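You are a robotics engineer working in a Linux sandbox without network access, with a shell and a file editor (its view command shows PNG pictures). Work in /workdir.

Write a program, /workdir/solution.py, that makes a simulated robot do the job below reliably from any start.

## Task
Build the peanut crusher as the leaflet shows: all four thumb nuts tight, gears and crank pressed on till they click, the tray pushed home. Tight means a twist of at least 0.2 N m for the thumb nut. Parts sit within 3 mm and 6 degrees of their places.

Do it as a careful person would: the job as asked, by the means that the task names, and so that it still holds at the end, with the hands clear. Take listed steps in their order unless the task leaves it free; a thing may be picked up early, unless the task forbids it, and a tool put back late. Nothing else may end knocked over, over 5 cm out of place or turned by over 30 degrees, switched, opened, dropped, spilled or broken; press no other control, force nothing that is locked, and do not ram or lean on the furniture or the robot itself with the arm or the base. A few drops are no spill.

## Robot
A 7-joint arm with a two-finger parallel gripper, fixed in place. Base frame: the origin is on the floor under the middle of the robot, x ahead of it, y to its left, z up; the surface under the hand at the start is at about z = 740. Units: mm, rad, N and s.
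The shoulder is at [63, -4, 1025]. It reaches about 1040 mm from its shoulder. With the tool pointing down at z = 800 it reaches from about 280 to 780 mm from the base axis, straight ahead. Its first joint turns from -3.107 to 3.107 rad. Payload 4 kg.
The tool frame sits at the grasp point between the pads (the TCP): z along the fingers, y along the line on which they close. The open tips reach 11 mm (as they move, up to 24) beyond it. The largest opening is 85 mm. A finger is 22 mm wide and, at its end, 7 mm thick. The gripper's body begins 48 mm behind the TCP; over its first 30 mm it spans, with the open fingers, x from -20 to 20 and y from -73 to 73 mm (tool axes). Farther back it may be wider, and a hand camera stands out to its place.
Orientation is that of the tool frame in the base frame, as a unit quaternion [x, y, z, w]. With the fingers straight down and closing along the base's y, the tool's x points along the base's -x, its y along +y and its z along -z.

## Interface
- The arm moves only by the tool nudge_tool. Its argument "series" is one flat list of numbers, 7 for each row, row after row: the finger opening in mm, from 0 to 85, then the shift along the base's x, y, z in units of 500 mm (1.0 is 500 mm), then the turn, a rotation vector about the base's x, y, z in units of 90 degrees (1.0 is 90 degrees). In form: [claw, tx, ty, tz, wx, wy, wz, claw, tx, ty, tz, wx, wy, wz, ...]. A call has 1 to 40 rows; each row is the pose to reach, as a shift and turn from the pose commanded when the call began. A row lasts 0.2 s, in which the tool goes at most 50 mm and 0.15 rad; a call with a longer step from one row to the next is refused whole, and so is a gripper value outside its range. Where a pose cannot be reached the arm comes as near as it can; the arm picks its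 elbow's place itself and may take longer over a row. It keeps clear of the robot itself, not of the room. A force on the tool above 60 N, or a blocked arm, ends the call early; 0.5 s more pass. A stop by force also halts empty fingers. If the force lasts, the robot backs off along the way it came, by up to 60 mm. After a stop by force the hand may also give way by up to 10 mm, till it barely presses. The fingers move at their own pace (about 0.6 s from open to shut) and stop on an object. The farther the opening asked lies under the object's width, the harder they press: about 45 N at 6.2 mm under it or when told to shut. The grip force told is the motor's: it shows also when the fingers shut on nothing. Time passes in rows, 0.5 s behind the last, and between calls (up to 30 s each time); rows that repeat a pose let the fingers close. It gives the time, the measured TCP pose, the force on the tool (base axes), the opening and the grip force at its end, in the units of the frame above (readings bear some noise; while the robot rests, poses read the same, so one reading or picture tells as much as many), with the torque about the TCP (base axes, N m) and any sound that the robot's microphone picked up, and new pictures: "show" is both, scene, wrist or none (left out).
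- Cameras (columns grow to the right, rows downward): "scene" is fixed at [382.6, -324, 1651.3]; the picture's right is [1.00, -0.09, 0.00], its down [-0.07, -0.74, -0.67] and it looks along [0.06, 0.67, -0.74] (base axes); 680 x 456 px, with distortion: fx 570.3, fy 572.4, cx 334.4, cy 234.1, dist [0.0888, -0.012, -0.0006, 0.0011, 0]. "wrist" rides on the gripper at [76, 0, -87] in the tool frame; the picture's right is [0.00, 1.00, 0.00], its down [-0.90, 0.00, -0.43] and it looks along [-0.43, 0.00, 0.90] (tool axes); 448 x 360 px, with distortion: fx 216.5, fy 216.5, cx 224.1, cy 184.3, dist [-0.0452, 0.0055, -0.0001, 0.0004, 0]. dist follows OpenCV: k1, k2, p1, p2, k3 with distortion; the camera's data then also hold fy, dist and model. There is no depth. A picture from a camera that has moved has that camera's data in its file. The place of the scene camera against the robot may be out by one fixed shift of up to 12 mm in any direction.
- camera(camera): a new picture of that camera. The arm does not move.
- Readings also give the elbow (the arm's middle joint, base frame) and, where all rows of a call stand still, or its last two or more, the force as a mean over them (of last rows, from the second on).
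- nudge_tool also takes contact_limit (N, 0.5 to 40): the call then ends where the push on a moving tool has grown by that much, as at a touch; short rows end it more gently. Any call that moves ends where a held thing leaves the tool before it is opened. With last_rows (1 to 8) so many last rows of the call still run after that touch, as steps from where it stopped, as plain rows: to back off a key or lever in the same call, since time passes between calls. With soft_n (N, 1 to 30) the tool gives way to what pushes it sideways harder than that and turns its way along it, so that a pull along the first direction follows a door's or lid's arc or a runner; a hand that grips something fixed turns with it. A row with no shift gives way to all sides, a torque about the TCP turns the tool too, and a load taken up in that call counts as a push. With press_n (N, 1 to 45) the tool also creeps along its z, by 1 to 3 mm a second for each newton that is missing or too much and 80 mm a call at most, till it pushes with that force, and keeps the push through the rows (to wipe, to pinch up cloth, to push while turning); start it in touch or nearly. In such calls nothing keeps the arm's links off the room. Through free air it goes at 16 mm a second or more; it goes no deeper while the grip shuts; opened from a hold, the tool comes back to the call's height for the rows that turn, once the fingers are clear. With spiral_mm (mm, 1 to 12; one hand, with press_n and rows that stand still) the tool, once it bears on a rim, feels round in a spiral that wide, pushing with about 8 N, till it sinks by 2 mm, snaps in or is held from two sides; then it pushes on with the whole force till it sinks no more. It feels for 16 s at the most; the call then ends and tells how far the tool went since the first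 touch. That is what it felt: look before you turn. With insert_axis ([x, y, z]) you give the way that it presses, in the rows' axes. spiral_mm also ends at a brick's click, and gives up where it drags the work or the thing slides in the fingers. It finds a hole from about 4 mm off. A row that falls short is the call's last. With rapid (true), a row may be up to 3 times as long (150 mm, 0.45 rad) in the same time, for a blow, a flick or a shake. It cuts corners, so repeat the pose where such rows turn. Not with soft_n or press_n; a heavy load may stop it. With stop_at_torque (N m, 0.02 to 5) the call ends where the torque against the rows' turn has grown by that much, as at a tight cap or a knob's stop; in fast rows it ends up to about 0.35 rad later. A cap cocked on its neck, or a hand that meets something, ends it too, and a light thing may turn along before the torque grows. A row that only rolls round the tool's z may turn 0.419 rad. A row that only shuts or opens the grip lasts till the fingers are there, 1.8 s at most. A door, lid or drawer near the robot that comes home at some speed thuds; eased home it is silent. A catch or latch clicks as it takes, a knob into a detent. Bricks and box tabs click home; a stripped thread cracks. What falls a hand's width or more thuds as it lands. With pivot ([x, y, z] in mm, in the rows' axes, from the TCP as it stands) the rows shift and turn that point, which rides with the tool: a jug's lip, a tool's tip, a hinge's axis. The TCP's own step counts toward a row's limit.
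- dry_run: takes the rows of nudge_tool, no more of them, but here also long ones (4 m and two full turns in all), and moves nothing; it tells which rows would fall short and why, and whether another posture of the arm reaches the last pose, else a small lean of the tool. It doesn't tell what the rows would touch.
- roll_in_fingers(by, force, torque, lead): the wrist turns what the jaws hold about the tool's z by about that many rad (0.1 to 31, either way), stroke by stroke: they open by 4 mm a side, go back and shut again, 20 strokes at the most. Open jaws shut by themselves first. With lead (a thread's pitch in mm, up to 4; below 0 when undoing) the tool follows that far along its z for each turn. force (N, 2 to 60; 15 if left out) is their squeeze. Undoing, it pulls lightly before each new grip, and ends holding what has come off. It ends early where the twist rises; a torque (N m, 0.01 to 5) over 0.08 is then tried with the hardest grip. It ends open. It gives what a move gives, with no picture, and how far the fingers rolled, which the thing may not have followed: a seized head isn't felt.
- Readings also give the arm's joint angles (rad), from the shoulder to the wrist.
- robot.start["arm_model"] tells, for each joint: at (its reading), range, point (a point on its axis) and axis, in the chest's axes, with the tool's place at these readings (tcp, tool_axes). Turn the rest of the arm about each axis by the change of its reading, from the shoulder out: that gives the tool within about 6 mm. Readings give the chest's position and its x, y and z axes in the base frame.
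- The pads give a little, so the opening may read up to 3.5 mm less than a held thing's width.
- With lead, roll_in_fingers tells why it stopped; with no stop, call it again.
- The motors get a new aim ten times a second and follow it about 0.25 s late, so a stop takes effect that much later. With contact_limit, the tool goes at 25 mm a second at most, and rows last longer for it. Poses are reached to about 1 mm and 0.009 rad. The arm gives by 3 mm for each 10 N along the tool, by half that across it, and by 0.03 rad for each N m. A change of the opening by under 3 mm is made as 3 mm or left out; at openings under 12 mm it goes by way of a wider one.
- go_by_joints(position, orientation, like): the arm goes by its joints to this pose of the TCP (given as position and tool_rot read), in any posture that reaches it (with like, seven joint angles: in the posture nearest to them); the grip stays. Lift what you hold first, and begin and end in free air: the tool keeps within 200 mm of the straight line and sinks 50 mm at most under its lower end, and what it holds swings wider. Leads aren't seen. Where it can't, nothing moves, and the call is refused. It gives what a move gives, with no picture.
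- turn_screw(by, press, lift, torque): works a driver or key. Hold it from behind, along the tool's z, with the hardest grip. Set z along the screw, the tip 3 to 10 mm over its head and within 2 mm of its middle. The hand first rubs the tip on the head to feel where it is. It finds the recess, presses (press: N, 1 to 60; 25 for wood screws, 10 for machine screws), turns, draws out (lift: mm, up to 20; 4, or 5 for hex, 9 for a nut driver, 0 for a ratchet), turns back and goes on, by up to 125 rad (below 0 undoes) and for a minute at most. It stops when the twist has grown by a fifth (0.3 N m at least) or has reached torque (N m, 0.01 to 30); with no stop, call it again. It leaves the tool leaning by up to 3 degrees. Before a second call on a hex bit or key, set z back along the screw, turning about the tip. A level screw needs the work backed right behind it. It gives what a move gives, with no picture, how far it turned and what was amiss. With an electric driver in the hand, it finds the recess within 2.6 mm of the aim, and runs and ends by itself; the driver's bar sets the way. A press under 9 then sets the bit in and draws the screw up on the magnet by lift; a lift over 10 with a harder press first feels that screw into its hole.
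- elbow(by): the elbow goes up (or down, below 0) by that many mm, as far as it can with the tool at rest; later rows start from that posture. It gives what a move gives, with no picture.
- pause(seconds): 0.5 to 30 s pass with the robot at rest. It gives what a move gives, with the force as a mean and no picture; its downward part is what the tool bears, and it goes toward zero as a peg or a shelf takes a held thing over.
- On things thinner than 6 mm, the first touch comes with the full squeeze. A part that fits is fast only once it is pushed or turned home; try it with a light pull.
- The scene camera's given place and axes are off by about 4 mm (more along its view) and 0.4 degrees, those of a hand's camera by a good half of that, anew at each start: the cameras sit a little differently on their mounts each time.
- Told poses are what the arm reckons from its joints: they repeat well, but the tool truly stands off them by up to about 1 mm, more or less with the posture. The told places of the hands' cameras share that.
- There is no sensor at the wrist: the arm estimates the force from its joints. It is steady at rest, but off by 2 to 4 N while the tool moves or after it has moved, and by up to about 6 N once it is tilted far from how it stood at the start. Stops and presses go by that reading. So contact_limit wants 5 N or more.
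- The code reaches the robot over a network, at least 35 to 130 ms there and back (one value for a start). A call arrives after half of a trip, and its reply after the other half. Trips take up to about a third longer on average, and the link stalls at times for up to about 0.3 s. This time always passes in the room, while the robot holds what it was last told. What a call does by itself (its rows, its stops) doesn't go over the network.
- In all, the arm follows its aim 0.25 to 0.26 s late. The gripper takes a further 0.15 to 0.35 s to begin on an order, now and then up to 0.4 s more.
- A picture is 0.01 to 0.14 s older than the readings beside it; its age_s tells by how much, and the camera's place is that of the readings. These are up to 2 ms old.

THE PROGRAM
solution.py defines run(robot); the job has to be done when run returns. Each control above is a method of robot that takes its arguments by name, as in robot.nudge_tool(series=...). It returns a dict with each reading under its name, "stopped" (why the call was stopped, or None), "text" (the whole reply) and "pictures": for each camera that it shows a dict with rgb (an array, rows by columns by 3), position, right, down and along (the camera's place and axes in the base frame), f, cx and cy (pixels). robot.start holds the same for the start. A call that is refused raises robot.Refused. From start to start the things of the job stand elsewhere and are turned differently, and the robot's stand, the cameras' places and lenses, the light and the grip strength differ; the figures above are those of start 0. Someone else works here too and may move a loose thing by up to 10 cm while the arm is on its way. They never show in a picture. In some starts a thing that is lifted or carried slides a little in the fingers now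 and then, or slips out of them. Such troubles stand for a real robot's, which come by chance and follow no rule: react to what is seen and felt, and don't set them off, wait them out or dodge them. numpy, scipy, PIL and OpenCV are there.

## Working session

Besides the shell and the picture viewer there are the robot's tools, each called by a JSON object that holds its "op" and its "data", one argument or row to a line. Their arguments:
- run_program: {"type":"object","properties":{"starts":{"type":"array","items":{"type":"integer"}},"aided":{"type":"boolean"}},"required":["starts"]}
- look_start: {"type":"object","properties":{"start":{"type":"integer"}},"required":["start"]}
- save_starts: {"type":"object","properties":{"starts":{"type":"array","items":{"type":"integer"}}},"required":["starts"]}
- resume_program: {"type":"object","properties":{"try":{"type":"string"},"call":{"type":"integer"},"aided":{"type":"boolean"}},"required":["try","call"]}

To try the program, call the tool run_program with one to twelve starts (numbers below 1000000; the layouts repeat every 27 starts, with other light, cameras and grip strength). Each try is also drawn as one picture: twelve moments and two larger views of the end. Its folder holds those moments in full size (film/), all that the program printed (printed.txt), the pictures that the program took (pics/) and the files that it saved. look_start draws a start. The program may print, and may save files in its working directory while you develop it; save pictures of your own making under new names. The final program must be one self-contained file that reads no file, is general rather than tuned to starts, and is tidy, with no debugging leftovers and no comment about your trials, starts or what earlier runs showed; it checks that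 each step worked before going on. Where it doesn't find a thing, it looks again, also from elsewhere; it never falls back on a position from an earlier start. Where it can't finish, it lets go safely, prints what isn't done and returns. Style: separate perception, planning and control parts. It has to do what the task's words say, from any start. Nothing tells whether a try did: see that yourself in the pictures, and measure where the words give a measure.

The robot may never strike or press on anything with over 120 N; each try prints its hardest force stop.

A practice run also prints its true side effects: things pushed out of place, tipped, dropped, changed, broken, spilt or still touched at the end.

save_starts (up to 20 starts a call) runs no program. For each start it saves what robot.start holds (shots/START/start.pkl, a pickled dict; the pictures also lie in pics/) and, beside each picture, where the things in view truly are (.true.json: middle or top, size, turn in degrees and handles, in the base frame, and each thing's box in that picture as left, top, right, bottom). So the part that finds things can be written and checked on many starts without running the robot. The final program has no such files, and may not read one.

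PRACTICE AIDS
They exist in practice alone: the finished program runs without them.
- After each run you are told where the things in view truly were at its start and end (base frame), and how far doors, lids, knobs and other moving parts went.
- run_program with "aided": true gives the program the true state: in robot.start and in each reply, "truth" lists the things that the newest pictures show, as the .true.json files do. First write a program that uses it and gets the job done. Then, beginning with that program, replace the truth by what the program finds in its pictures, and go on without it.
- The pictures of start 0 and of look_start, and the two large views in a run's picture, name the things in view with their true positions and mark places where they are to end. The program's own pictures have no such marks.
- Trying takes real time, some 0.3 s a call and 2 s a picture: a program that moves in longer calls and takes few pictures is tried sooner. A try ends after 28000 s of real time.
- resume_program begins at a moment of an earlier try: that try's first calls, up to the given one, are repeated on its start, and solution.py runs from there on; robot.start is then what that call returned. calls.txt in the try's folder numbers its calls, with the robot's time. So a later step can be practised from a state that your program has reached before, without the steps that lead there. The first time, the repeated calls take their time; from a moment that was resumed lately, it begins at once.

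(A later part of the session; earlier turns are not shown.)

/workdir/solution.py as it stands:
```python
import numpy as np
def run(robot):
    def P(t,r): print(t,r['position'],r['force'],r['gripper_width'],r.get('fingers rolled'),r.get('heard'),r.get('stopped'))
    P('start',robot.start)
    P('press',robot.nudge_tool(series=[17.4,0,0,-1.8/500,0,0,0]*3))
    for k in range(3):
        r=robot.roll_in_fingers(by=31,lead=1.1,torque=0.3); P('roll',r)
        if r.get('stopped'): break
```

```bash
cd /workdir && wc -l src/*.py && cat src/g_build.py
```

```text
   233 src/a_geometry.py
   310 src/b_kit.py
   221 src/c_view.py
   318 src/d_find.py
   482 src/e_plan.py
    93 src/f_arm.py
   478 src/g_build.py
  2135 total
class Builder:
    """Carries out the leaflet's steps, and keeps the bench up to date with what it sees and does."""

    def __init__(self, robot):
        self.arm = Arm(robot)
        scene = camera_pose(robot.start['pictures']['scene'])
        self.bench = Bench(scene[:3, 3] + scene[:3, 2] * (TABLE - scene[2, 3]) / scene[2, 2])
        self.held = None       # the part in the hand, in the tool's axes
        self.source = None     # the stance in which it was picked up
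        self.last_seen = {}    # for each kind, where a part of it went missing
        self.done = []

    @property
    def planner(self):
        return Planner(self.bench.things, self.bench.fence, self.arm.joints)

    # ---- Moving about

    def check_load(self):
        if self.held and (self.arm.width < 0.5 * self.source.hold.width or 'left the tool' in self.arm.stopped):
            self.last_seen[self.held.kind], self.held = self.arm.tool[:3, 3], None
            raise Setback('a part slipped out of the fingers')

    def go(self, *poses, **options):
        self.arm.move(*poses, **options)
        self.check_load()
        if not near(self.arm.tool, poses[-1], 8, 0.06):
            raise Setback('the arm did not get through')

    def travel(self, goal, joints, opening=None):
        """Goes to a pose and posture over everything in between."""
        arm, load = self.arm, [self.held] if self.held else []
        if opening and not load and abs(opening - arm.opening) > 2:
            arm.grip(opening)
        if near(arm.tool, goal, 25, 0.3) and abs(joints - arm.joints).max() < 0.6:
            return self.go(goal)
        by_rows = load and is_gentle(arm.joints, joints)
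        floor = TABLE + 205 * (FRAME in self.last_seen)
        poses, steps, lifts = route(self.bench, arm.tool, arm.joints, goal, joints, arm.opening, load,
                                    18 if by_rows else 40, floor)
        if lifts[0] > 3:
            self.go(poses[0])
        if by_rows:
            self.go(*poses[1:])
        else:
            stops = hops(steps, lifts)
            for at, to in zip(stops, stops[1:]):
                if not arm.swing(poses[to], steps[to]):
                    self.go(*poses[at + 1:to + 1])
                self.check_load()
                if arm.stopped:
                    raise Setback('the arm was stopped on its way')
        if not near(arm.tool, goal, 3, 0.02):
            self.go(goal)

    def back_off(self, distance=HOVER):
        self.arm.move(within_reach(self.arm.tool @ shift(-distance * Z)), step=20)

    # ---- Looking

    def look_from(self, pose):
        joints = easiest_posture([pose], self.arm.joints, 0.05)[0]
        self.travel(pose, nearest_posture(pose, self.arm.joints) if joints is None else joints[0], 85)
        return self.arm.look()

    def look_at(self, point, distance, sides):
        """Views of a point, each with the camera's heading turned by one of the sides."""
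        views = []
        for side in sides:
            stance = self.planner.viewpoint(point, distance, self.arm.mount, heading(point - SHOULDER) + side)
            if stance:
                self.travel(stance.tool, stance.start_joints, 85)
                views.append(self.arm.look())
        return views

    def look_round(self, offsets=(32, 14, -4, -22, -40, -56), reach=450):
        azimuths = heading(self.bench.centre - SHOULDER) + np.array(offsets) * DEG
        if heading(self.arm.tool[:3, 3] - SHOULDER) < azimuths.mean():
            azimuths = azimuths[::-1]
        return [self.look_from(survey_pose(azimuth, reach, self.arm.mount)) for azimuth in azimuths]

    def look_again(self):
        """Further views of the whole table, from other places each time."""
        for reach, offsets in ((560, (23, 5, -13, -31, -48)), (360, (36, 18, 0, -18, -36, -54)),
                               (520, (30, 15, 0, -15, -30, -45, -58))):
            yield self.look_round(offsets, reach)

    def survey(self):
        """Finds the frame, calibrates the camera on it, and finds all parts."""
        bench, views, more = self.bench, self.look_round(), self.look_again()

        def look_more(what):
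            found = next(more, None)
            if not found:
                raise Impasse(f"can't find {what}")
            views.extend(found)

        learn_grey(views, bench.centre)
        bench.things = []
        while not (frames := find_parts(views, bench, FRAME, 1)):
            look_more('the frame')
        bench.frame, bench.things = frames[0], frames
        bench.things = frames + find_leaflet(views, bench)
        over = shift((*bench.frame.centre[:2], TABLE + 180)) @ turn(Z * heading(bench.frame.centre - SHOULDER))
        if not learn_mount([self.look_from(over @ turn(Z * side) @ turn(X * np.pi))
                            for side in (2.3, 0.8, -0.8, -2.3)], bench.frame):
            self.arm.lens.mount = SAME
            raise Setback('the views of the frame do not agree')
        bench.things = [bench.frame]
        while not take_stock(views, bench):
            look_more('all parts')
        bench.mark_out()

    def search(self, kind):
        """Looks for a part that has gone missing: first near where it was, then everywhere."""
        bench, spot = self.bench, np.array([*self.last_seen[kind][:2], TABLE])
        self.arm.move(within_reach(shift(max(TABLE + 170 - self.arm.tool[2, 3], 0) * Z) @ self.arm.tool))
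        rounds = chain(map(lambda sides: self.look_at(spot, 330, sides), ((1.5, -1.5), (0, 2.7))),
                       self.look_again())
        views, checked = [], []
        for more in rounds:
            views += more
            for part in find_parts(views, bench, kind, 3, spot):
                if sum(norm(part.centre - other) < 20 for other in checked) < 2:
                    checked.append(part.centre)
                    close = self.look_at(part.centre, 130 + 1.5 * kind.shape.radius, (1.2, -1.2))
                    close = close if len(close) > 1 else close + views
                    quality, part.pose = locate_fallen(close, bench, kind, part.centre)
                    if quality > SURE and has_bore(close, part):
                        return self.regain(part, close)
        raise Impasse(f"can't find a {kind.name}")

    def regain(self, part, views):
        """Puts a part that was missing back on the bench; it may have moved what lies next to it."""
        bench = self.bench
        bench.things.append(part)
        del self.last_seen[part.kind]
        for thing in bench.others(part):
            if thing.loose and norm(thing.centre - part.centre) < thing.shape.radius + part.shape.radius + 15:
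                pose = sight(views[:2], thing, bench.others(thing))
                thing.pose = thing.pose if pose is None else pose

    def lose(self, thing, why):
        self.bench.things.remove(thing)
        self.last_seen[thing.kind] = thing.centre
        raise Setback(f'the {thing.kind.name} {why}')

    def follow_frame(self, view):
        """Brings the frame's pose up to date from a view."""
        screens = [Thing(self.held.shape, view.hand.pose @ self.held.pose)] if self.held else []
        pose = track_frame(view, self.bench, screens)
        if pose is None:
            self.last_seen[FRAME] = self.bench.frame.centre
            raise Setback('the frame is not where it was')
        self.bench.place_frame(pose)

    def search_frame(self):
        bench, views = self.bench, []
        self.back_off()
        for more in chain([self.look_at(bench.frame.centre, 330, (1.5, -1.5))], self.look_again()):
            views += more
            quality, pose = locate(views, bench.crusher, bench.frame.centre, 120, [])
            if quality > LIKELY:
                bench.place_frame(pose)
                del self.last_seen[FRAME]
                return
        raise Impasse("can't find the frame")

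    # ---- Handling parts

    def approach(self, thing, plan):
        """Hovers over a thing, sees where it lies, and returns the move as planned from there."""
        move = plan()
        for _ in range(4):
            if not move or move.blockers:
                raise Setback(f'the {thing.kind.name} is out of reach')
            self.travel(move.pick.hover, move.pick.hover_joints, move.pick.opening)
            pose = sight([self.arm.look()], thing, self.bench.others(thing))
            if pose is None:
                self.lose(thing, 'is not where it was')
            thing.pose, before = pose, thing.centre
            move = plan()
            if move and not move.blockers and norm(thing.centre - before) < 12 \
                    and near(self.arm.tool, move.pick.hover, 20, 0.3):
                return move
        raise Setback(f"can't settle on a way to take the {thing.kind.name}")

    def close_on(self, thing, stance):
        """Brings the open fingers round a thing and shuts them; tells whether they have it."""
        arm, width = self.arm, stance.hold.width
        if abs(stance.opening - arm.opening) > 2:
            arm.grip(stance.opening)
        arm.move(stance.hover, stance.tool @ shift(-30 * Z))
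        arm.move(stance.tool, step=8, contact_limit=10)
        if near(arm.tool, stance.tool, 2.5, 0.03):
            arm.grip(width - SQUEEZE)
            if -2.5 < arm.width - width < 2:
                return True
            arm.grip(stance.opening)
        self.back_off()
        return False

    def take(self, thing, plan):
        """Picks a part up; returns the move that it was picked up for."""
        arm, move = self.arm, self.approach(thing, plan)
        if not self.close_on(thing, move.pick):
            self.lose(thing, 'was missed')
        grip = inv(move.pick.hold.tool)
        aside = (inv(arm.tool) @ move.pick.tool)[:3, 3] * (1, 0, 1)
        self.held, self.source = Thing(thing.shape, shift(aside) @ grip, thing.kind), move.pick
        self.bench.things.remove(thing)
        self.go(move.pick.start, step=15)
        return move

    def follow_grip(self, view):
        """Brings the part's pose in the hand up to date from a view; tells whether the view shows it."""
        pose = track_grip(view, self.held)
        if pose is not None:
            self.held.pose = pose
        return pose is not None

    def has_given_way(self):
        """Whether the part has moved in the fingers since it was last seen there."""
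        before = self.held.pose
        return not self.follow_grip(self.arm.look()) or not near(self.held.pose, before, 4, 0.17)

    def release(self, stance, seat=None):
        """Lets go of the part and draws the hand back."""
        part = Thing(self.held.shape, self.arm.tool @ self.held.pose, self.held.kind)
        if seat is not None:
            part.seat = nearest_seat(part, self.bench.frame.pose, seat)
        self.held = None
        self.arm.grip(stance.opening)
        self.bench.things.append(part)
        self.back_off()
        return part

    def put_down(self, stance):
        """Lays the part on the table where the stance would put it."""
        pose = stance.tool @ inv(stance.hold.tool)
        self.travel(stance.start, stance.start_joints)
        self.follow_grip(self.arm.look())
        goal = pose @ inv(self.held.pose)
        self.arm.move(shift(-DOWN) @ goal, shift(-4 * Z) @ goal, step=5, contact_limit=6)
        self.check_load()
        part = self.release(stance)
        part.pose = resting(part.shape, pose, part.centre, apply(pose, part.shape.corners)[:, 2].min())

    def set_aside(self, thing, keep_out=np.zeros((0, 3)), waiting=()):
        """Moves a part to a free place where it is easy to take, or first what is in its way."""
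        bench = self.bench

        def plan():
            return plan_shift(bench, self.planner, thing, np.vstack([keep_out, lanes(bench.frame.pose)]))

        move = plan()
        if not move or move.blockers & set(waiting):
            self.nudge(thing)
        elif move.blockers:
            self.set_aside(first_of(move.blockers), np.vstack([keep_out, round_about(thing)]), (*waiting, thing))
        else:
            self.put_down(self.take(thing, plan).place)

    def nudge(self, thing):
        """Pushes a part that the fingers can't get round toward open ground."""
        arm, stance = self.arm, plan_nudge(self.bench, self.planner, thing)
        if not stance:
            raise Impasse(f"can't get hold of a {thing.kind.name}")
        self.travel(stance.hover, stance.hover_joints, SHUT)
        arm.move(stance.tool, step=8, contact_limit=6)
        before = arm.tool
        arm.move(shift((stance.start - stance.tool)[:3, 3] + 0.5 * Z) @ before, step=6, contact_limit=10)
        thing.pose = shift((arm.tool - before)[:3, 3]) @ thing.pose
        self.back_off()
        self.lose(thing, 'had to be pushed clear')

    # ---- The leaflet's steps

    def arrange(self):
        """Slides the frame to where the hand can get at all its sides."""
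        arm, bench, slack = self.arm, self.bench, 0.13
        for _ in range(12):
            move = plan_arrangement(bench, arm.joints, slack)
            if not move:
                raise Impasse('there is no room to work on the frame')
            if not move.pick:
                return
            goal = move.place.tool @ inv(move.place.hold.tool)
            if move.blockers:
                self.set_aside(first_of(move.blockers), np.vstack([swept(bench.frame.pose, goal), lanes(goal)]))
                continue
            self.drag(move, goal)
            slack = 0.09
        raise Setback('the frame is not in place')

    def drag(self, move, goal):
        """Slides the frame by a wall. The wall twists the pads apart, so the hand leads by what their width tells."""
        arm, frame, hold = self.arm, self.bench.frame, move.pick.hold
        self.travel(move.pick.hover, move.pick.hover_joints, move.pick.opening)
        self.follow_frame(arm.look())
        tool = level(frame.pose) @ hold.tool
        if not self.close_on(frame, replace(move.pick, tool=tool, hover=tool @ shift(-HOVER * Z))):
            self.last_seen[FRAME] = frame.centre
            raise Setback('the frame was missed')
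        lag = 0
        for pose in frame_path(level(frame.pose), goal)[1:] + [goal] * 2:
            tool = shift(6 * Z) @ pose @ hold.tool
            arm.haul(turn(Z * lag, tool[:3, 3]) @ tool)
            lag = np.sign(turn_between(arm.tool, arm.aim)[2]) * np.clip((arm.width - hold.width) / 25, 0, 0.45)
        arm.haul(shift(-5 * Z) @ arm.aim)
        arm.grip(move.place.opening + 6)
        self.bench.place_frame(level(turn(-Z * lag, arm.tool[:3, 3]) @ arm.tool @ inv(hold.tool)))
        self.back_off()
        self.follow_frame(arm.look())

    def fit(self, kind, seat):
        """Brings a part to its seat, unless one is there, checks it and presses it on if it needs that."""
        if not self.bench.at_seat(kind, seat):
            stance, clicks = self.fetch(kind, seat), self.arm.clicks
            self.insert(stance, seat)
            self.bench.at_seat(kind, seat).clicked = self.arm.clicks > clicks
        part = self.bench.at_seat(kind, seat)
        self.confirm(part)
        if kind in PRESSED and not part.clicked:
            self.press(part)

    def fetch(self, kind, seat):
        """Picks up a part for a seat, after clearing the way; returns the stance at the seat."""
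        bench = self.bench

        def plan(thing):
            return self.planner.fitting(thing, level(bench.frame.pose), seat)

        for _ in range(8):
            loose = [thing for thing in bench.of_kind(kind) if thing.loose]
            move = min(filter(None, map(plan, loose)), key=lambda move: move.cost, default=None)
            if move and not move.blockers:
                return self.take(move.thing, lambda: plan(move.thing)).place
            if move:
                self.set_aside(first_of(move.blockers), round_about(move.thing))
            elif self.planner.place(kind, level(bench.frame.pose), seat, kind.holds):
                self.set_aside(first_of(loose))
            else:
                self.arrange()
        raise Setback(f"can't get at a {kind.name}")

    def aim(self, stance, spot):
        """Looks at frame and part; returns the stance that puts the part, as it is held, at a spot in the frame."""
        view, kind, frame = self.arm.look(), self.held.kind, self.bench.frame
        if not self.follow_grip(view):
            raise Setback(f'the {kind.name} does not show in the fingers')
        self.follow_frame(view)
        hold = Hold(inv(self.held.pose), stance.hold.width)
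        if near(self.held.pose, inv(stance.hold.tool), 3.5, 0.09):
            return replace(stance, tool=frame.pose @ spot @ hold.tool)
        stance = self.planner.stance([(frame.pose @ spot, hold, 0)], frame.pose[:3, :3] @ kind.way_in, kind.shape, 0.3)
        if kind is NUT or not stance or stance.blockers:
            raise Setback(f'the {kind.name} has slid in the fingers')
        return stance

    def insert(self, stance, seat):
        arm, frame, kind = self.arm, self.bench.frame, self.held.kind
        spot = inv(level(frame.pose)) @ stance.tool @ inv(stance.hold.tool)
        self.travel(stance.start, stance.start_joints)
        stance = self.aim(stance, spot)
        goal, clicks = stance.tool, arm.clicks
        way = unit(frame.pose[:3, :3] @ kind.way_in)

        def short():
            self.check_load()
            return (goal - arm.tool)[:3, 3] @ way

        for aside in np.outer((0, 3, -3, 6, -6) if kind is TRAY else (0,), frame.pose[:3, 0]):
            arm.move(shift(aside - (kind.depth + 4) * way) @ goal, step=15)
            arm.move(shift(aside / 2 + 3 * way) @ goal, step=4, contact_limit=6 if kind is NUT else 8)
            if short() < kind.depth - 15:
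                break
        if kind is NUT and short() < kind.depth + 4:
            return self.tighten(stance, seat)
        leeway = min(0.4 * kind.depth, 4.5)
        if short() > leeway:
            arm.feel_in(way, 11)
        if short() > leeway or kind is CRANK and arm.clicks == clicks and self.has_given_way():
            self.go(shift(-(kind.depth + 12 - short()) * way) @ arm.tool, step=10)
            raise Setback(f'the {kind.name} does not go in')
        self.release(stance, seat)

    def confirm(self, part):
        """Checks that a part shows at its seat, from where the hand is or else from above."""
        for side in (None, 1.2, -1.2):
            for view in [self.arm.look()] if side is None else self.look_at(part.centre, 200, [side]):
                if view.shows(part.centre[None])[0]:
                    self.follow_frame(view)
                    seat = seat_in_view(view, part, self.bench.frame.pose, self.bench.others(part))
                    if seat is not None:
                        part.seat, part.pose = seat, self.bench.frame.pose @ seat
                        return
        self.lose(part, 'is not at its seat')

    def tighten(self, stance, seat):
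        """Turns the nut down its stud; one that binds too early is backed off and started again."""
        turned = 0
        for _ in range(10):
            angle, tight = self.arm.screw(31)
            turned += angle
            if tight and turned < 0.75 * THREAD_TURN:
                self.arm.screw(-min(turned + 0.1, 6.0))
                turned, tight = max(turned - 6, 0), False
            if tight or turned > 2 * THREAD_TURN or angle == 0:
                break
        nut = self.release(stance, seat)
        if not tight:
            self.lose(nut, 'did not take on its stud')

    def press(self, part):
        """Pushes a gear or the crank on with the fingertips, more briskly each time, till it clicks."""
        arm, frame = self.arm, self.bench.frame
        for stroke in (13, 16, 20, 24):
            stance = self.planner.push(part, level(frame.pose))
            if not stance:
                raise Impasse(f"can't press the {part.kind.name} on")
            spot = inv(level(frame.pose)) @ stance.tool
            self.travel(stance.hover, stance.hover_joints, stance.opening)
            self.follow_frame(arm.look())
            inward, clicks = -frame.pose[:3, 0], arm.clicks
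            arm.move(shift(-8 * inward) @ frame.pose @ spot)
            arm.move(shift(10 * inward) @ frame.pose @ spot, step=4, contact_limit=6)
            touch = arm.tool
            back = shift(-14 * inward) @ touch
            arm.move(back)
            arm.rows([shift(stroke * inward) @ touch, back, back])
            self.back_off(HOVER - 14)
            self.follow_frame(arm.look())
            part.clicked = arm.clicks > clicks
            if part.clicked:
                break

    def persist(self, step, *arguments):
        """Tries a step till it works, each time after putting things in order."""
        for _ in range(TRIES):
            try:
                if self.held:
                    self.put_down(self.source)
                for kind in list(self.last_seen):
                    self.search_frame() if kind is FRAME else self.search(kind)
                return step(*arguments)
            except Setback as setback:
                print(f'Trying again: {setback}.')
        raise Impasse('a step failed again and again')

    def build(self):
        self.persist(self.survey)
        self.persist(self.arrange)
        for kind in STEPS:
            for seat in kind.seats:
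                self.persist(self.fit, kind, seat)
            if kind not in PRESSED or self.bench.of_kind(kind)[0].clicked:
                self.done.append(kind)

    def retire(self):
        """Puts down what the hand holds and takes it clear of the work."""
        try:
            if self.held:
                self.put_down(self.source)
        except Setback:
            self.arm.grip(self.arm.width + 15)
        self.arm.move(within_reach(shift(max(TABLE + 280 - self.arm.tool[2, 3], 0) * Z) @ self.arm.tool))


def run(robot):
    builder = Builder(robot)
    try:
        builder.build()
    except (Impasse, robot.Refused) as reason:
        print(f'Stopped: {reason}.')
    builder.retire()
    left = ', '.join(kind.name for kind in STEPS if kind not in builder.done)
    print(f'Not done: {left}.' if left else 'The peanut crusher is built.')
```

```bash
cd /workdir && cat src/f_arm.py && cat build.py && cat dev/ed.py
```

```text
# ======================================================================================
# Control
# ======================================================================================

SQUEEZE = 7.0        # how far under a part's width the fingers are sent
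NUT_TORQUE = 0.3
THREAD_PITCH = 1.1
THREAD_TURN = 38.0   # how far a nut turns from the stud's end to the bar
TRIES = 10


class Setback(Exception):
    """Something went wrong that another try may mend."""


class Impasse(Exception):
    """The job can't go on."""


class Arm:
    """The robot's controls, in terms of poses of the tool."""

    def __init__(self, robot):
        self.robot, self.lens, self.opening, self.clicks = robot, Lens(), 85.0, 0
        self.note(robot.start)
        self.mount = inv(self.tool) @ camera_pose(robot.start['pictures']['wrist'])

    def note(self, reply, aim=None):
        """Takes the readings; self.aim is the pose that the robot counts the next rows from."""
        self.tool = rigid(Rotation.from_quat(reply['tool_rot']).as_matrix(), reply['position'])
        self.joints, self.width = np.array(reply['joint angles']), reply['gripper_width']
        self.stopped = reply.get('stopped') or ''
        self.listen(reply)
        arrived = aim is not None and not self.stopped and near(self.tool, aim, 1.5, 0.02)
        self.aim = blend(aim, self.tool, 0.2) if arrived else self.tool

    def listen(self, reply):
        self.clicks += any(sound in str(reply.get('heard')) for sound in ('snap', 'click'))

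    def look(self):
        reply = self.robot.camera(camera='wrist')
        self.listen(reply)
        return View(reply['pictures']['wrist'], self.tool, self.width, self.lens)

    def rows(self, poses, **options):
        series = [float(value) for pose in poses for value in
                  (self.opening, *(pose - self.aim)[:3, 3] / 500, *turn_between(self.aim, pose) / (np.pi / 2))]
        self.note(self.robot.nudge_tool(series=series, **options), poses[-1])

    def move(self, *corners, step=30.0, **options):
        """Moves through the poses at an even pace, until it is there or is stopped."""
        corners = [self.aim, *corners]
        lengths = [max(norm((b - a)[:3, 3]) / step, norm(turn_between(a, b)) / 0.12, 1e-6)
                   for a, b in zip(corners, corners[1:])]
        marks = np.cumsum([0] + lengths)
        places = np.interp(np.linspace(0, marks[-1], int(marks[-1]) + 2)[1:], marks, range(len(marks)))
        poses = [blend(corners[int(at)], corners[int(np.ceil(at))], at % 1) for at in places]
        for part in np.array_split(poses, 1 + len(poses) // 24):
            self.rows([*part, part[-1]], **options)
            if self.stopped or not near(self.tool, part[-1], 15, 0.1):
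                break

    def haul(self, pose):
        """Moves against a load, which keeps the tool off its aim."""
        self.move(pose, step=12)
        if not self.stopped and near(self.tool, pose, 15, 0.1):
            self.aim = pose

    def swing(self, pose, joints):
        """Goes to the pose by the joints; tells whether the robot would."""
        try:
            self.note(self.robot.go_by_joints(position=pose[:3, 3].tolist(), like=joints.tolist(),
                                              orientation=Rotation.from_matrix(pose[:3, :3]).as_quat().tolist()), pose)
        except self.robot.Refused:
            return False
        return True

    def grip(self, opening):
        self.opening = float(np.clip(opening, 0, 85))
        self.rows([self.aim] * 4)

    def feel_in(self, way, force):
        """Feels for a hole in a spiral and pushes in."""
        self.rows([self.aim] * 3, press_n=force, spiral_mm=4, insert_axis=unit(way).tolist())

    def screw(self, angle):
        """Turns a nut by up to an angle; tells how far, and whether it came tight."""
        reply = self.robot.roll_in_fingers(by=angle, lead=float(np.sign(angle)) * THREAD_PITCH, torque=NUT_TORQUE)
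        self.note(reply)
        self.opening = self.width
        return abs(reply['fingers rolled']), 'torque' in self.stopped


"""python3 build.py [final | extra.py ...]"""
import glob,sys
src=''.join(open(f).read() for f in sorted(glob.glob('/workdir/src/[a-z]_*.py')))
if sys.argv[1:]!=['final']:
    src+=open('/workdir/dev/suffix.py').read()+''.join('\n'+open(f).read() for f in sys.argv[1:])
compile(src,'solution.py','exec'); open('/workdir/solution.py','w').write(src); print(len(src.splitlines()),'lines')
import glob
def sub(a,b,n=1):
    F=[f for f in sorted(glob.glob('/workdir/src/*.py')) if a in open(f).read()]
    assert len(F)==1,(F,a); s=open(F[0]).read(); assert n!=1 or s.count(a)==1,('several',a); open(F[0],'w').write(s.replace(a,b))
def cut(a,b,new):
    """replace from the start of a up to the start of b"""
    F=[f for f in sorted(glob.glob('/workdir/src/*.py')) if a in open(f).read()]
    assert len(F)==1,(F,a); s=open(F[0]).read(); i=s.index(a); j=s.index(b,i+1) if b else len(s); open(F[0],'w').write(s[:i]+new+s[j:])
```

```bash
cd /workdir && cat src/a_geometry.py src/b_kit.py
```

```text
"""Builds the peanut crusher: blocks, rollers, bars, nuts, gears, crank, hopper and tray.

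Lengths are in mm, angles in rad; a pose is a 4 x 4 matrix. The file has five parts: geometry,
the kit's models, perception, planning and control.
"""
from dataclasses import dataclass, replace
from functools import cached_property, lru_cache
from itertools import chain, product

import cv2
import numpy as np
from numpy.linalg import inv, norm
from scipy.ndimage import distance_transform_edt, maximum_filter
from scipy.spatial import ConvexHull
from scipy.spatial.transform import Rotation

# ======================================================================================
# Geometry
# ======================================================================================

TABLE = 740.0
X, Y, Z = np.eye(3)
SAME = np.eye(4)
DEG = np.pi / 180


def unit(v):
    return np.asarray(v, float) / np.maximum(norm(v, axis=-1, keepdims=True), 1e-9)


def wrap(angle):
    return (angle + np.pi) % (2 * np.pi) - np.pi


def heading(v):
    return np.arctan2(v[1], v[0])


def rigid(rotation=np.eye(3), position=(0, 0, 0)):
    pose = np.eye(4)
    pose[:3, :3], pose[:3, 3] = rotation, position
    return pose


def shift(v):
    return rigid(position=v)


def turn(vector, centre=np.zeros(3)):
    """The turn by a rotation vector about a point."""
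    rotation = cv2.Rodrigues(np.asarray(vector, float))[0]
    return rigid(rotation, centre - rotation @ centre)


def turn_between(a, b):
    """The rotation vector that takes the axes of pose a to those of pose b."""
    return Rotation.from_matrix(b[:3, :3] @ a[:3, :3].T).as_rotvec()


def align(a, b, centre=np.zeros(3)):
    """The least turn that takes direction a to direction b."""
    axis = np.cross(a, b)
    square = axis if norm(axis) > 1e-6 else np.cross(a, Y if abs(a[0]) > 0.9 else X)
    return turn(unit(square) * np.arctan2(norm(axis), np.dot(a, b)), centre)


def facing(z, y, position):
    """The pose with these z and y axes."""
    z = unit(z)
    x = unit(np.cross(y, z))
    return rigid(np.column_stack([x, np.cross(z, x), z]), position)


def blend(a, b, share):
    pose = turn(turn_between(a, b) * share) @ a
    pose[:3, 3] = a[:3, 3] + (b[:3, 3] - a[:3, 3]) * share
    return pose


def apply(pose, points):
    return np.asarray(points) @ pose[:3, :3].T + pose[:3, 3]


def near(a, b, distance, angle):
    return norm(a[:3, 3] - b[:3, 3]) < distance and norm(turn_between(a, b)) < angle


def level(pose):
    """The pose as it would be if it stood flat on the table."""
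    return shift((*pose[:2, 3], TABLE)) @ turn(Z * heading(pose[:, 0]))


def spins(axis, count):
    return [turn(axis * 2 * np.pi * k / count) for k in range(count)]


def grid(radius, step):
    """Level offsets that fill a disc."""
    line = np.arange(-int(radius / step), int(radius / step) + 1) * step
    offsets = np.array([(x, y, 0.0) for x in line for y in line])
    return offsets[norm(offsets, axis=1) <= radius + 1e-6]


@dataclass
class Solid:
    """A convex piece: its corners, its straight or round edges, and a cylinder's barrel."""
    corners: np.ndarray
    colour: str = ''
    lines: tuple = ()
    rings: tuple = ()
    barrel: tuple = None

    def placed(self, pose):
        """The solid in another pose, which has to take the axis of a round one to X, Y or Z."""
        rings = [(apply(pose, centre), abs(pose[:3, :3] @ axis).round(), radius) for centre, axis, radius in self.rings]
        barrel = self.barrel and (*apply(pose, self.barrel[:2]), self.barrel[2])
        return Solid(apply(pose, self.corners), self.colour, [apply(pose, line) for line in self.lines], rings, barrel)


def taper(low, high, z, colour=''):
    """The solid between two level rectangles (x0, x1, y0, y1) at the heights z."""
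    corners = np.array([(r[i], r[j], h) for r, h in zip((low, high), z)
                        for j in (2, 3) for i in (0, 1)], float)
    lines = [(corners[k], corners[k + bit]) for k in range(8) for bit in (1, 2, 4) if not k & bit]
    return Solid(corners, colour, lines)


def box(x, y, z, colour=''):
    return taper((*x, *y), (*x, *y), z, colour)


def ring(centre, axis, radius, count):
    """Points on a circle about one of the axes X, Y, Z, and the circle's direction at each."""
    u, v = np.roll(axis, 1), np.roll(axis, 2)
    angles = np.arange(count)[:, None] * 2 * np.pi / count
    outward = np.cos(angles) * u + np.sin(angles) * v
    return np.asarray(centre) + radius * outward, np.cross(axis, outward)


def cylinder(axis, radius, span, colour='', through=(0, 0, 0), sharp=True):
    ends = [np.asarray(through) + axis * s for s in span]
    corners = np.vstack([ring(end, axis, radius, 16)[0] for end in ends])
    rings = [(end, axis, radius) for end in ends] if sharp else ()
    return Solid(corners, colour, (), rings, (*ends, radius))


class Shape:
    """A union of convex solids; holes are rings (centre, axis, radius), afar is its look from a distance."""

    def __init__(self, solids, holes=(), step=2.0, afar=None):
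        self.solids, self.holes, self.step, self.afar = solids, holes, step, afar or self
        self.hulls = [ConvexHull(solid.corners) for solid in solids]
        planes = [np.unique(hull.equations.round(5), axis=0) for hull in self.hulls]
        self.planes = np.vstack(planes)
        self.firsts = np.cumsum([0] + [len(p) for p in planes[:-1]])
        self.corners = np.vstack([solid.corners for solid in solids])
        self.centre, self.half = (self.corners.min(0) + self.corners.max(0)) / 2, np.ptp(self.corners, axis=0) / 2
        self.radius = norm(self.corners - self.centre, axis=1).max()

    def distance(self, points):
        """How far points lie outside; somewhat too little near corners."""
        heights = points @ self.planes[:, :3].T + self.planes[:, 3]
        return np.maximum.reduceat(heights, self.firsts, axis=1).min(axis=1)

    def boxes(self, points, margin):
        """Which points lie in the shape's bounding box, widened by the margin."""
        return (abs(points - self.centre) < self.half + margin).all(axis=-1)

    def hides(self, points, eye):
        """Which points the shape hides from the eye."""
        sight = eye - points
        nearest = np.clip(((self.centre - points) * sight).sum(1) / (sight ** 2).sum(1), 0, 1)
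        hidden = norm(points + nearest[:, None] * sight - self.centre, axis=1) < self.radius
        if hidden.any():
            slopes = sight[hidden] @ self.planes[:, :3].T + 1e-9
            crossings = -(points[hidden] @ self.planes[:, :3].T + self.planes[:, 3] + 0.1) / slopes
            enter = np.maximum.reduceat(np.where(slopes < 0, crossings, 0), self.firsts, axis=1)
            leave = np.minimum.reduceat(np.where(slopes > 0, crossings, 1), self.firsts, axis=1)
            hidden[hidden] = (enter < leave).any(axis=1)
        return hidden

    @cached_property
    def skin(self):
        """Points all over the surface, and the colour at each."""
        spacing, points, colours = 2 * self.step, [], []
        for solid, hull in zip(self.solids, self.hulls):
            patches = [solid.corners]
            for triangle in solid.corners[hull.simplices]:
                n = int(np.ptp(triangle, axis=0).max() / spacing * 1.5) + 1
                i, j = np.tril_indices(n + 1)
                patches.append(np.column_stack([n - i, i - j, j]) @ triangle / n)
            patch = np.vstack(patches)
            kept = np.unique(np.round(patch / spacing), axis=0, return_index=True)[1]
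            points.append(patch[np.union1d(kept, range(len(solid.corners)))])
            colours += [solid.colour] * len(points[-1])
        return np.vstack(points), np.array(colours)

    @cached_property
    def creases(self):
        """Points on the sharp edges, and the edges' directions there."""
        def circle(centre, axis, radius):
            return ring(centre, axis, radius, max(8, int(2 * np.pi * radius / self.step)))

        pieces = [circle(*r) for solid in self.solids for r in solid.rings]
        for a, b in (line for solid in self.solids for line in solid.lines):
            n = max(1, int(norm(b - a) / self.step))
            shares = (np.arange(n)[:, None] + 0.5) / n
            pieces.append((a + shares * (b - a), np.tile(unit(b - a), (n, 1))))
        points, along = (np.vstack(part) for part in zip(*pieces))
        u = unit(np.cross(along, (0.3, 0.5, 0.8)))
        v = np.cross(along, u)
        buried = np.mean([self.distance(points + 0.4 * (np.cos(a) * u + np.sin(a) * v)) < 0
                          for a in np.arange(36) * 10 * DEG], axis=0)
        sharp = (abs(buried - 0.5) > 0.06) & (buried < 0.9)
        once = np.unique(points[sharp].round(1), axis=0, return_index=True)[1]
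        pieces = [(points[sharp][once], along[sharp][once])] + [circle(*h) for h in self.holes]
        return tuple(np.vstack(part) for part in zip(*pieces))

    def outline(self, eye):
        """The sharp edges and the flanks of the round pieces that show from the eye."""
        pieces = [self.creases]
        for a, b, radius in (solid.barrel for solid in self.solids if solid.barrel):
            axis, n = unit(b - a), max(1, int(norm(b - a) / self.step))
            toward = eye - a - axis * np.dot(eye - a, axis)
            lean = min(radius / max(norm(toward), 1e-6), 1.0)
            middle = a + (np.arange(n)[:, None] + 0.5) / n * (b - a) + radius * lean * unit(toward)
            aside = radius * np.sqrt(1 - lean ** 2) * np.cross(axis, unit(toward))
            pieces += [(middle + side * aside, np.tile(axis, (n, 1))) for side in (1, -1)]
        points, along = (np.vstack(part) for part in zip(*pieces))
        shown = ~self.hides(points, eye)
        return points[shown], along[shown]


# ======================================================================================
# The hand and the kit
# ======================================================================================
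# The frame's axes: x toward the gears, y toward the yellow stop, z up from the table.

SIDES = (1, -1)
QUARTERS = list(product(SIDES, SIDES))
WALL_X, STUD_Y, SHAFT_Y, SHAFT_Z = 50.5, 48.0, 18.7, 101.0


def span(side, near, far):
    return side * near, side * far


def tip_reach(opening):
    """How far the fingertips stand beyond the TCP."""
    return np.sqrt(57.5 ** 2 - (opening / 2 - 5.5) ** 2) - 33


WRIST = Shape([cylinder(Z, 39, (-250, -85)), cylinder(Z, 47, (-350, -250)),
               box((-55, -32), (-20, 20), (-120, -83)), box((62, 98), (-15, 15), (-145, -84)),
               box((38, 78), (-48, 48), (-168, -145))], step=6)


@lru_cache(None)
def hand_shape(opening):
    """The gripper in the tool's axes; the camera and the arm's end behind it are WRIST."""
    tip, gap = tip_reach(opening), opening / 2
    solids = [box((-20, 20), (-38, 38), (-100, -48))]
    for s in SIDES:
        solids += [box((-11, 11), span(s, gap, gap + 6.7), (tip - 37.5, tip)),
                   taper((-8, 8, *span(s, gap, gap + 14)), (-8, 8, *span(s, gap, gap + 10)),
                         (tip - 20, tip - 5)),
                   box((-9, 9), span(s, gap, gap + 15), (tip - 42, tip - 20)),
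                   box((-14, 14), span(s, gap, gap + 28), (tip - 55, tip - 40)),
                   taper((-20, 20, *span(s, 6, 62 + gap / 4)), (-20, 20, *span(s, gap, gap + 30)),
                         (-90, tip - 48))]
    return Shape(solids, step=3)


def frame_shape():
    solids = [box((-85, 85), (-75, 75), (0, 12), 'green'),
              box((-43, 43), (62.7, 68.5), (12, 60), 'yellow')]
    for s in SIDES:
        wall = span(s, 43.5, 57.5)
        solids += [box(wall, (-62.5, 62.5), (12, 88), 'green')]
        solids += [box(wall, y, (88, 111.3), 'green') for y in ((-62.5, -31.4), (-6, 6), (31.4, 62.5))]
    solids += [cylinder(Z, 3, (111.3, 131), through=(s * WALL_X, t * STUD_Y, 0)) for s, t in QUARTERS]
    return Shape(solids, step=4)


def block_shape():
    solids = [box((-10.5, 10.5), (-12.15, 12.15), (0, 8), 'brass')]
    for s in SIDES:
        cheek = (-10.5, 10.5, *span(s, 5.55, 12.15))
        solids += [taper(cheek, cheek, (8, 20.4), 'brass'),
                   taper(cheek, (-10.5, 10.5, *span(s, 7.5, 12.15)), (20.4, 24), 'brass')]
    solids += [box(span(s, 7.7, 10.5), span(t, 12.15, 15), (0, 24), 'brass') for s, t in QUARTERS]
    return Shape(solids, step=1.5)


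def roller_shape(colour, crank_end):
    solids = [cylinder(X, 17.5, (-38, 38), colour), cylinder(X, 5, (-61, -38)),
              cylinder(X, 5, (38, 62.5)), cylinder(X, 8, (62.5, 65)), cylinder(X, 5, (65, 77))]
    return Shape(solids + [cylinder(X, 3.9, (77, 94))] * crank_end)


def bar_shape():
    holes = [((0, s * STUD_Y, z), Z, 3.75) for s in SIDES for z in (0, 12)]
    return Shape([box((-8, 8), (-62, 62), (0, 12), 'red'), cylinder(Z, 3, (12, 21.5))], holes)


def nut_shape():
    solids = [cylinder(Z, 12.3, (5, 15), 'black'), cylinder(Z, 7, (0, 5), 'black')]
    return Shape(solids, [((0, 0, z), Z, 3.35) for z in (0, 15)], step=1.2)


def gear_shape(teeth, root, colour):
    tooth = taper((-6, 6, -1.9, 1.9), (-6, 6, -0.8, 0.8), (root - 0.4, root + 2.9), colour)
    solids = [tooth.placed(spin @ turn(Y * np.pi / 2)) for spin in spins(Z, teeth)]
    bore = [((0, 0, z), Z, 5.3) for z in (-6, 6)]
    blurred = Shape([cylinder(Z, root + 0.7, (-6, 6), colour)], bore)
    return Shape([cylinder(Z, root, (-6, 6), colour)] + solids, bore, step=1.4, afar=blurred)


def crank_shape():
    solids = [cylinder(X, 10, (0, 16)), box((0, 5), (6, 66), (-8, 8)),
              cylinder(X, 9.2, (12, 51), 'wood', (0, 57, 0), sharp=False),
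              Solid(cylinder(X, 7, (5, 12), through=(0, 57, 0)).corners, 'wood')]
    return Shape(solids, [((0, 0, 0), X, 4.2), ((16, 0, 0), X, 4.2), ((51.5, 57, 0), X, 8.3)], step=1.5)


def walls(low, high, z, thickness, colour=''):
    """Four walls between two rectangles, each given by its outer half sizes."""
    def long_wall(s, a, b):
        return (-a, a, *span(s, b - thickness, b))

    def short_wall(s, a, b):
        return (*span(s, a - thickness, a), -b, b)

    return [taper(wall(s, *low), wall(s, *high), z, colour)
            for s in SIDES for wall in (long_wall, short_wall)]


def hopper_shape():
    throat, rim = (38.7, 17.2), (62.7, 48.7)
    solids = walls(throat, throat, (0, 14), 3.2) + walls(throat, rim, (14, 61.4), 3.2)
    solids += walls(rim, rim, (61.4, 81), 3.2) + [box(span(s, 38.7, 61), (-12, 12), (3, 7)) for s in SIDES]
    return Shape(solids, step=3)


def tray_shape():
    solids = [box((-39.5, 39.5), (-57, 57), (0, 3.5), 'orange'), box((-5.75, 5.75), (-83, -57), (11, 35), 'orange')]
    return Shape(solids + walls((39.5, 57), (41, 59), (0, 40), 2.6, 'orange'), step=3)


LEAFLET = Shape([taper((-208, 208, 0, 140), (-208, 208, 124, 140), (0, 279)),
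                 Solid(taper((-200, 200, 1, 3), (-200, 200, 6, 8), (4, 15)).corners, 'white')], step=8)
ROLLER_REST = Shape([box((-36, 36), (-65, 65), (0, 7.5), 'wood')]
                    + [box((-36, 36), span(s, y, y + 6), (7.5, 12.5), 'wood') for s in SIDES for y in (18, 49)], step=3)
ON_REST = TABLE + 7.5


@dataclass(eq=False)
class Pinch:
    """A place to grip, in the part's axes: its middle, the line of closing and the width."""
    centre: tuple
    axis: np.ndarray
    width: float
    depth: float = 10    # how far the fingertips may go past the middle

    def holds(self, downs, depths, leans=(0,)):
        """Holds that lean about the line of closing and go at most so deep along one or two ways down."""
        downs = np.atleast_2d(downs)
        mean = downs.sum(axis=0)
        for lean, side in product(np.multiply(leans, DEG), SIDES):
            z = turn(self.axis * lean)[:3, :3] @ unit(mean - self.axis * (self.axis @ mean))
            if (downs @ z).min() < 0.48:
                continue
            across = np.cross(self.axis, z)
            room = depths - 11 * abs(downs @ across)
            if np.ptp(downs @ across) > 0.5:
                beyond, aside = np.linalg.solve(downs @ np.column_stack([z, across]), room)
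            else:
                aside = np.clip(8 * lean, -6, 6)
                beyond = ((room - aside * downs @ across) / (downs @ z)).min()
            if beyond > -1 and abs(aside) < 9.5:
                position = self.centre + z * (beyond - tip_reach(self.width)) + across * aside
                yield Hold(facing(z, side * self.axis, position), self.width)


@dataclass(eq=False)
class Hold:
    """The tool's pose in the part's axes, and the width between the pads."""
    tool: np.ndarray
    width: float


@dataclass(eq=False)
class Kind:
    name: str
    shape: Shape
    colour: str         # by which it is noticed, if it has one
    ups: list           # its own directions that can point up at rest, the best for fitting first
    twins: list         # turns about its origin that leave it the same
    pinches: list       # where it can be gripped to move it about
    holds: list = ()    # the holds in which it can be fitted, the best first
    seats: list = ()    # its places, in the frame's axes
    rolls: list = ()    # further turns that it may have at its place
    way_in: np.ndarray = None    # the last stretch to its place, in the frame's axes
    depth: float = 0    # the part of that stretch in which it is guided
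    axle: np.ndarray = None    # the axis about which it may spin at its place
    good_ups: int = 1   # how many of the ups it can be fitted from


def round_pinches(axis, centre, width, depth=10):
    across = np.roll(axis, 1)
    return [Pinch(centre, spin[:3, :3] @ across, width, depth) for spin in spins(axis, 24)[:12]]


def roller_kind(name, colour, y):
    pinches = round_pinches(X, (2, 0, 0), 35)
    holds = [*pinches[0].holds(-Z, 7), *pinches[0].holds(-Z, 4.5)]
    return Kind(name, roller_shape(colour, y < 0), colour, [Z], spins(X, 36), pinches, holds,
                [shift((0, y, SHAFT_Z))], way_in=-30 * Z, depth=16)


def gear_kind(name, teeth, root, colour, y, depth):
    pinches = round_pinches(Z, (0, 0, 0), 2 * root + 0.5)
    twins = [spin @ flip for spin in spins(Z, teeth) for flip in spins(X, 2)]
    return Kind(name, gear_shape(teeth, root, colour), colour, [Z, X], twins, pinches,
                list(pinches[0].holds(-Z, 4))[:1], [shift((72.5, y, SHAFT_Z)) @ turn(Y * np.pi / 2)],
                way_in=-(depth + 14) * X, depth=depth, axle=Z)


HALF_TURNS = spins(Z, 2)
FRAME = Kind('frame', frame_shape(), 'green', [Z], [SAME],
             [Pinch((s * WALL_X, 0, 92), X, 14) for s in SIDES])
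BLOCK = Kind('bearing block', block_shape(), 'brass', [Z, Y, X, -Z], HALF_TURNS,
             [Pinch((0, 0, 12), X, 21), Pinch((0, 0, 12), Y, 30), Pinch((0, 0, 12), Z, 24)],
             list(Pinch((0, 0, 12), X, 21).holds(-Z, 8, (0, 15, -15))),
             [shift((s * WALL_X, t * SHAFT_Y, 88)) for s, t in QUARTERS], way_in=-35 * Z, depth=23.3)
SILVER = roller_kind('long silver roller', '', -SHAFT_Y)
BLACK = roller_kind('short black roller', 'black', SHAFT_Y)
BAR = Kind('clamp bar', bar_shape(), 'red', [Z, Y, X], HALF_TURNS,
           [Pinch((0, y, 6), X, 16) for y in (0, 25, -25)] + [Pinch((0, y, 6), Z, 12) for y in (16, -16)]
           + round_pinches(Z, (0, 0, 17), 6, depth=4),
           list(Pinch((0, 0, 8), X, 16).holds(-Z, 2.2)),
           [shift((s * WALL_X, 0, 112)) for s in SIDES], way_in=-31 * Z, depth=19)
NUT = Kind('thumb nut', nut_shape(), 'black', [Z, X, -Z], spins(Z, 24), round_pinches(Z, (0, 0, 10), 24.4),
           list(Pinch((0, 0, 10), X, 24.4).holds(-Z, 6))[:1],
           [shift((s * WALL_X, t * STUD_Y, 124)) for s, t in QUARTERS], way_in=-19 * Z, depth=7)
WHITE = gear_kind('small white gear', 15, 13.9, 'white', -SHAFT_Y, 27.5)
BLUE = gear_kind('large blue gear', 22, 21.0, 'blue', SHAFT_Y, 10.5)
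CRANK = Kind('crank', crank_shape(), 'wood', [Z, -Z, X], [SAME],
             [Pinch((19, 0, 0), Y, 20), Pinch((2.5, 30, 0), X, 5), Pinch((28, 57, 0), Y, 19)],
             [hold for z in (Z, -Z) for hold in Pinch((19, 0, 0), Y, 20).holds(z, 6)],
             [shift((80, -SHAFT_Y, SHAFT_Z))], spins(X, 24), way_in=-28 * X, depth=14, axle=X, good_ups=2)
HOPPER = Kind('hopper', hopper_shape(), '', [Z, unit((0, 61.4, 31.5)), X, -Z], HALF_TURNS,
              [Pinch((x, s * 47.1, 73), Y, 3.2) for s in SIDES for x in (0, 30, -30)]
              + [Pinch((s * 61.1, y, 73), X, 3.2) for s in SIDES for y in (0, 22, -22)] + [Pinch((0, 0, 7), Y, 34.4, 6)],
              list(Pinch((0, 47.1, 73), Y, 3.2).holds(-Z, 8, (0, 15, -15))),
              [shift((0, 0, 121))], way_in=-28 * Z, depth=9.5)
TRAY = Kind('catch tray', tray_shape(), 'orange', [Z, -Y, X, -X, -Z], [SAME],
            [Pinch((0, -73, 28), X, 11.5), Pinch((0, -73, 23), Z, 24), Pinch((0, 57.2, 28), Y, 2.6)]
            + [Pinch((s * 39.4, y, 28), X, 2.6) for s in SIDES for y in (0, 30, -30)],
            list(Pinch((0, -76, 28), X, 11.5).holds(-Z, 10, (25, 35, 45))),
            [shift((0, 3.2, 12.5))], way_in=145 * Y - 7 * Z, depth=125)
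STEPS = [BLOCK, BLACK, SILVER, BAR, NUT, WHITE, BLUE, CRANK, HOPPER, TRAY]
ROLLERS, CLAMPED, PRESSED = (BLACK, SILVER), STEPS[:5], (WHITE, BLUE, CRANK)


@dataclass(eq=False)
class Thing:
    """Something on the table; once it has a seat, it is part of the crusher."""
    shape: Shape
    pose: np.ndarray
    kind: Kind = None
    seat: np.ndarray = None
    clicked: bool = False

    @property
    def centre(self):
        return apply(self.pose, self.shape.centre)

    @property
    def skin(self):
        return apply(self.pose, self.shape.skin[0])

    @property
    def loose(self):
        return self.kind in STEPS and self.seat is None


class Bench:
    """What stands where on the table."""

    def __init__(self, centre):
        self.centre, self.things, self.frame = centre, [], None
        self.top = self.fence = None

    def others(self, *things):
        return [thing for thing in self.things if thing not in things]

    def of_kind(self, kind):
        return [thing for thing in self.things if thing.kind is kind]

    def at_seat(self, kind, seat):
        return next((part for part in self.of_kind(kind) if not part.loose and near(part.seat, seat, 1, 4)), None)

    @property
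    def crusher(self):
        """The shape of the frame with what is fitted to it; only what is clamped fast counts with its edges."""
        solids = list(FRAME.shape.solids)
        for part in (thing for thing in self.things if thing.seat is not None):
            placed = [solid.placed(part.seat) for solid in part.shape.afar.solids]
            solids += placed if part.kind in CLAMPED else [Solid(solid.corners) for solid in placed]
        return Shape(solids, step=3)

    def place_frame(self, pose):
        self.frame.pose = pose
        for thing in self.things:
            if thing.seat is not None:
                thing.pose = pose @ thing.seat

    def mark_out(self):
        """Takes the area round all things as table top; it, and the floor before it, are free of walls."""
        corners = np.vstack([apply(thing.pose, thing.shape.corners)[:, :2] for thing in self.things])
        self.top = ConvexHull(corners).equations
        beside = apply(turn(-75 * DEG * Z), 550 * unit(self.centre * (1, 1, 0)))[:2]
        self.fence = ConvexHull(np.vstack([corners, (0, 0), beside])).equations - (0, 0, 100)

    def floors(self, spot):
        """The heights that a part near a spot may lie at: on the table, in the frame or tray, or on the rest."""
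        decks = [thing for thing in self.things if thing.shape in (FRAME.shape, TRAY.shape, ROLLER_REST)
                 and thing.shape.boxes(apply(inv(thing.pose), spot), 15)]
        return [TABLE] + [TABLE + thing.shape.solids[0].corners[:, 2].max() for thing in decks]


def within(outline, points):
    return (points[..., :2] @ outline[:, :2].T + outline[:, 2]).max(axis=-1) < 0


def resting(shape, turned, spot, floor=TABLE):
    """The pose in which the shape, turned so, lies on the floor with its middle over the spot."""
    rotation = turned[:3, :3]
    middle, lowest = rotation @ shape.centre, (shape.corners @ rotation[2]).min()
    return rigid(rotation, (spot[0] - middle[0], spot[1] - middle[1], floor - lowest))
```

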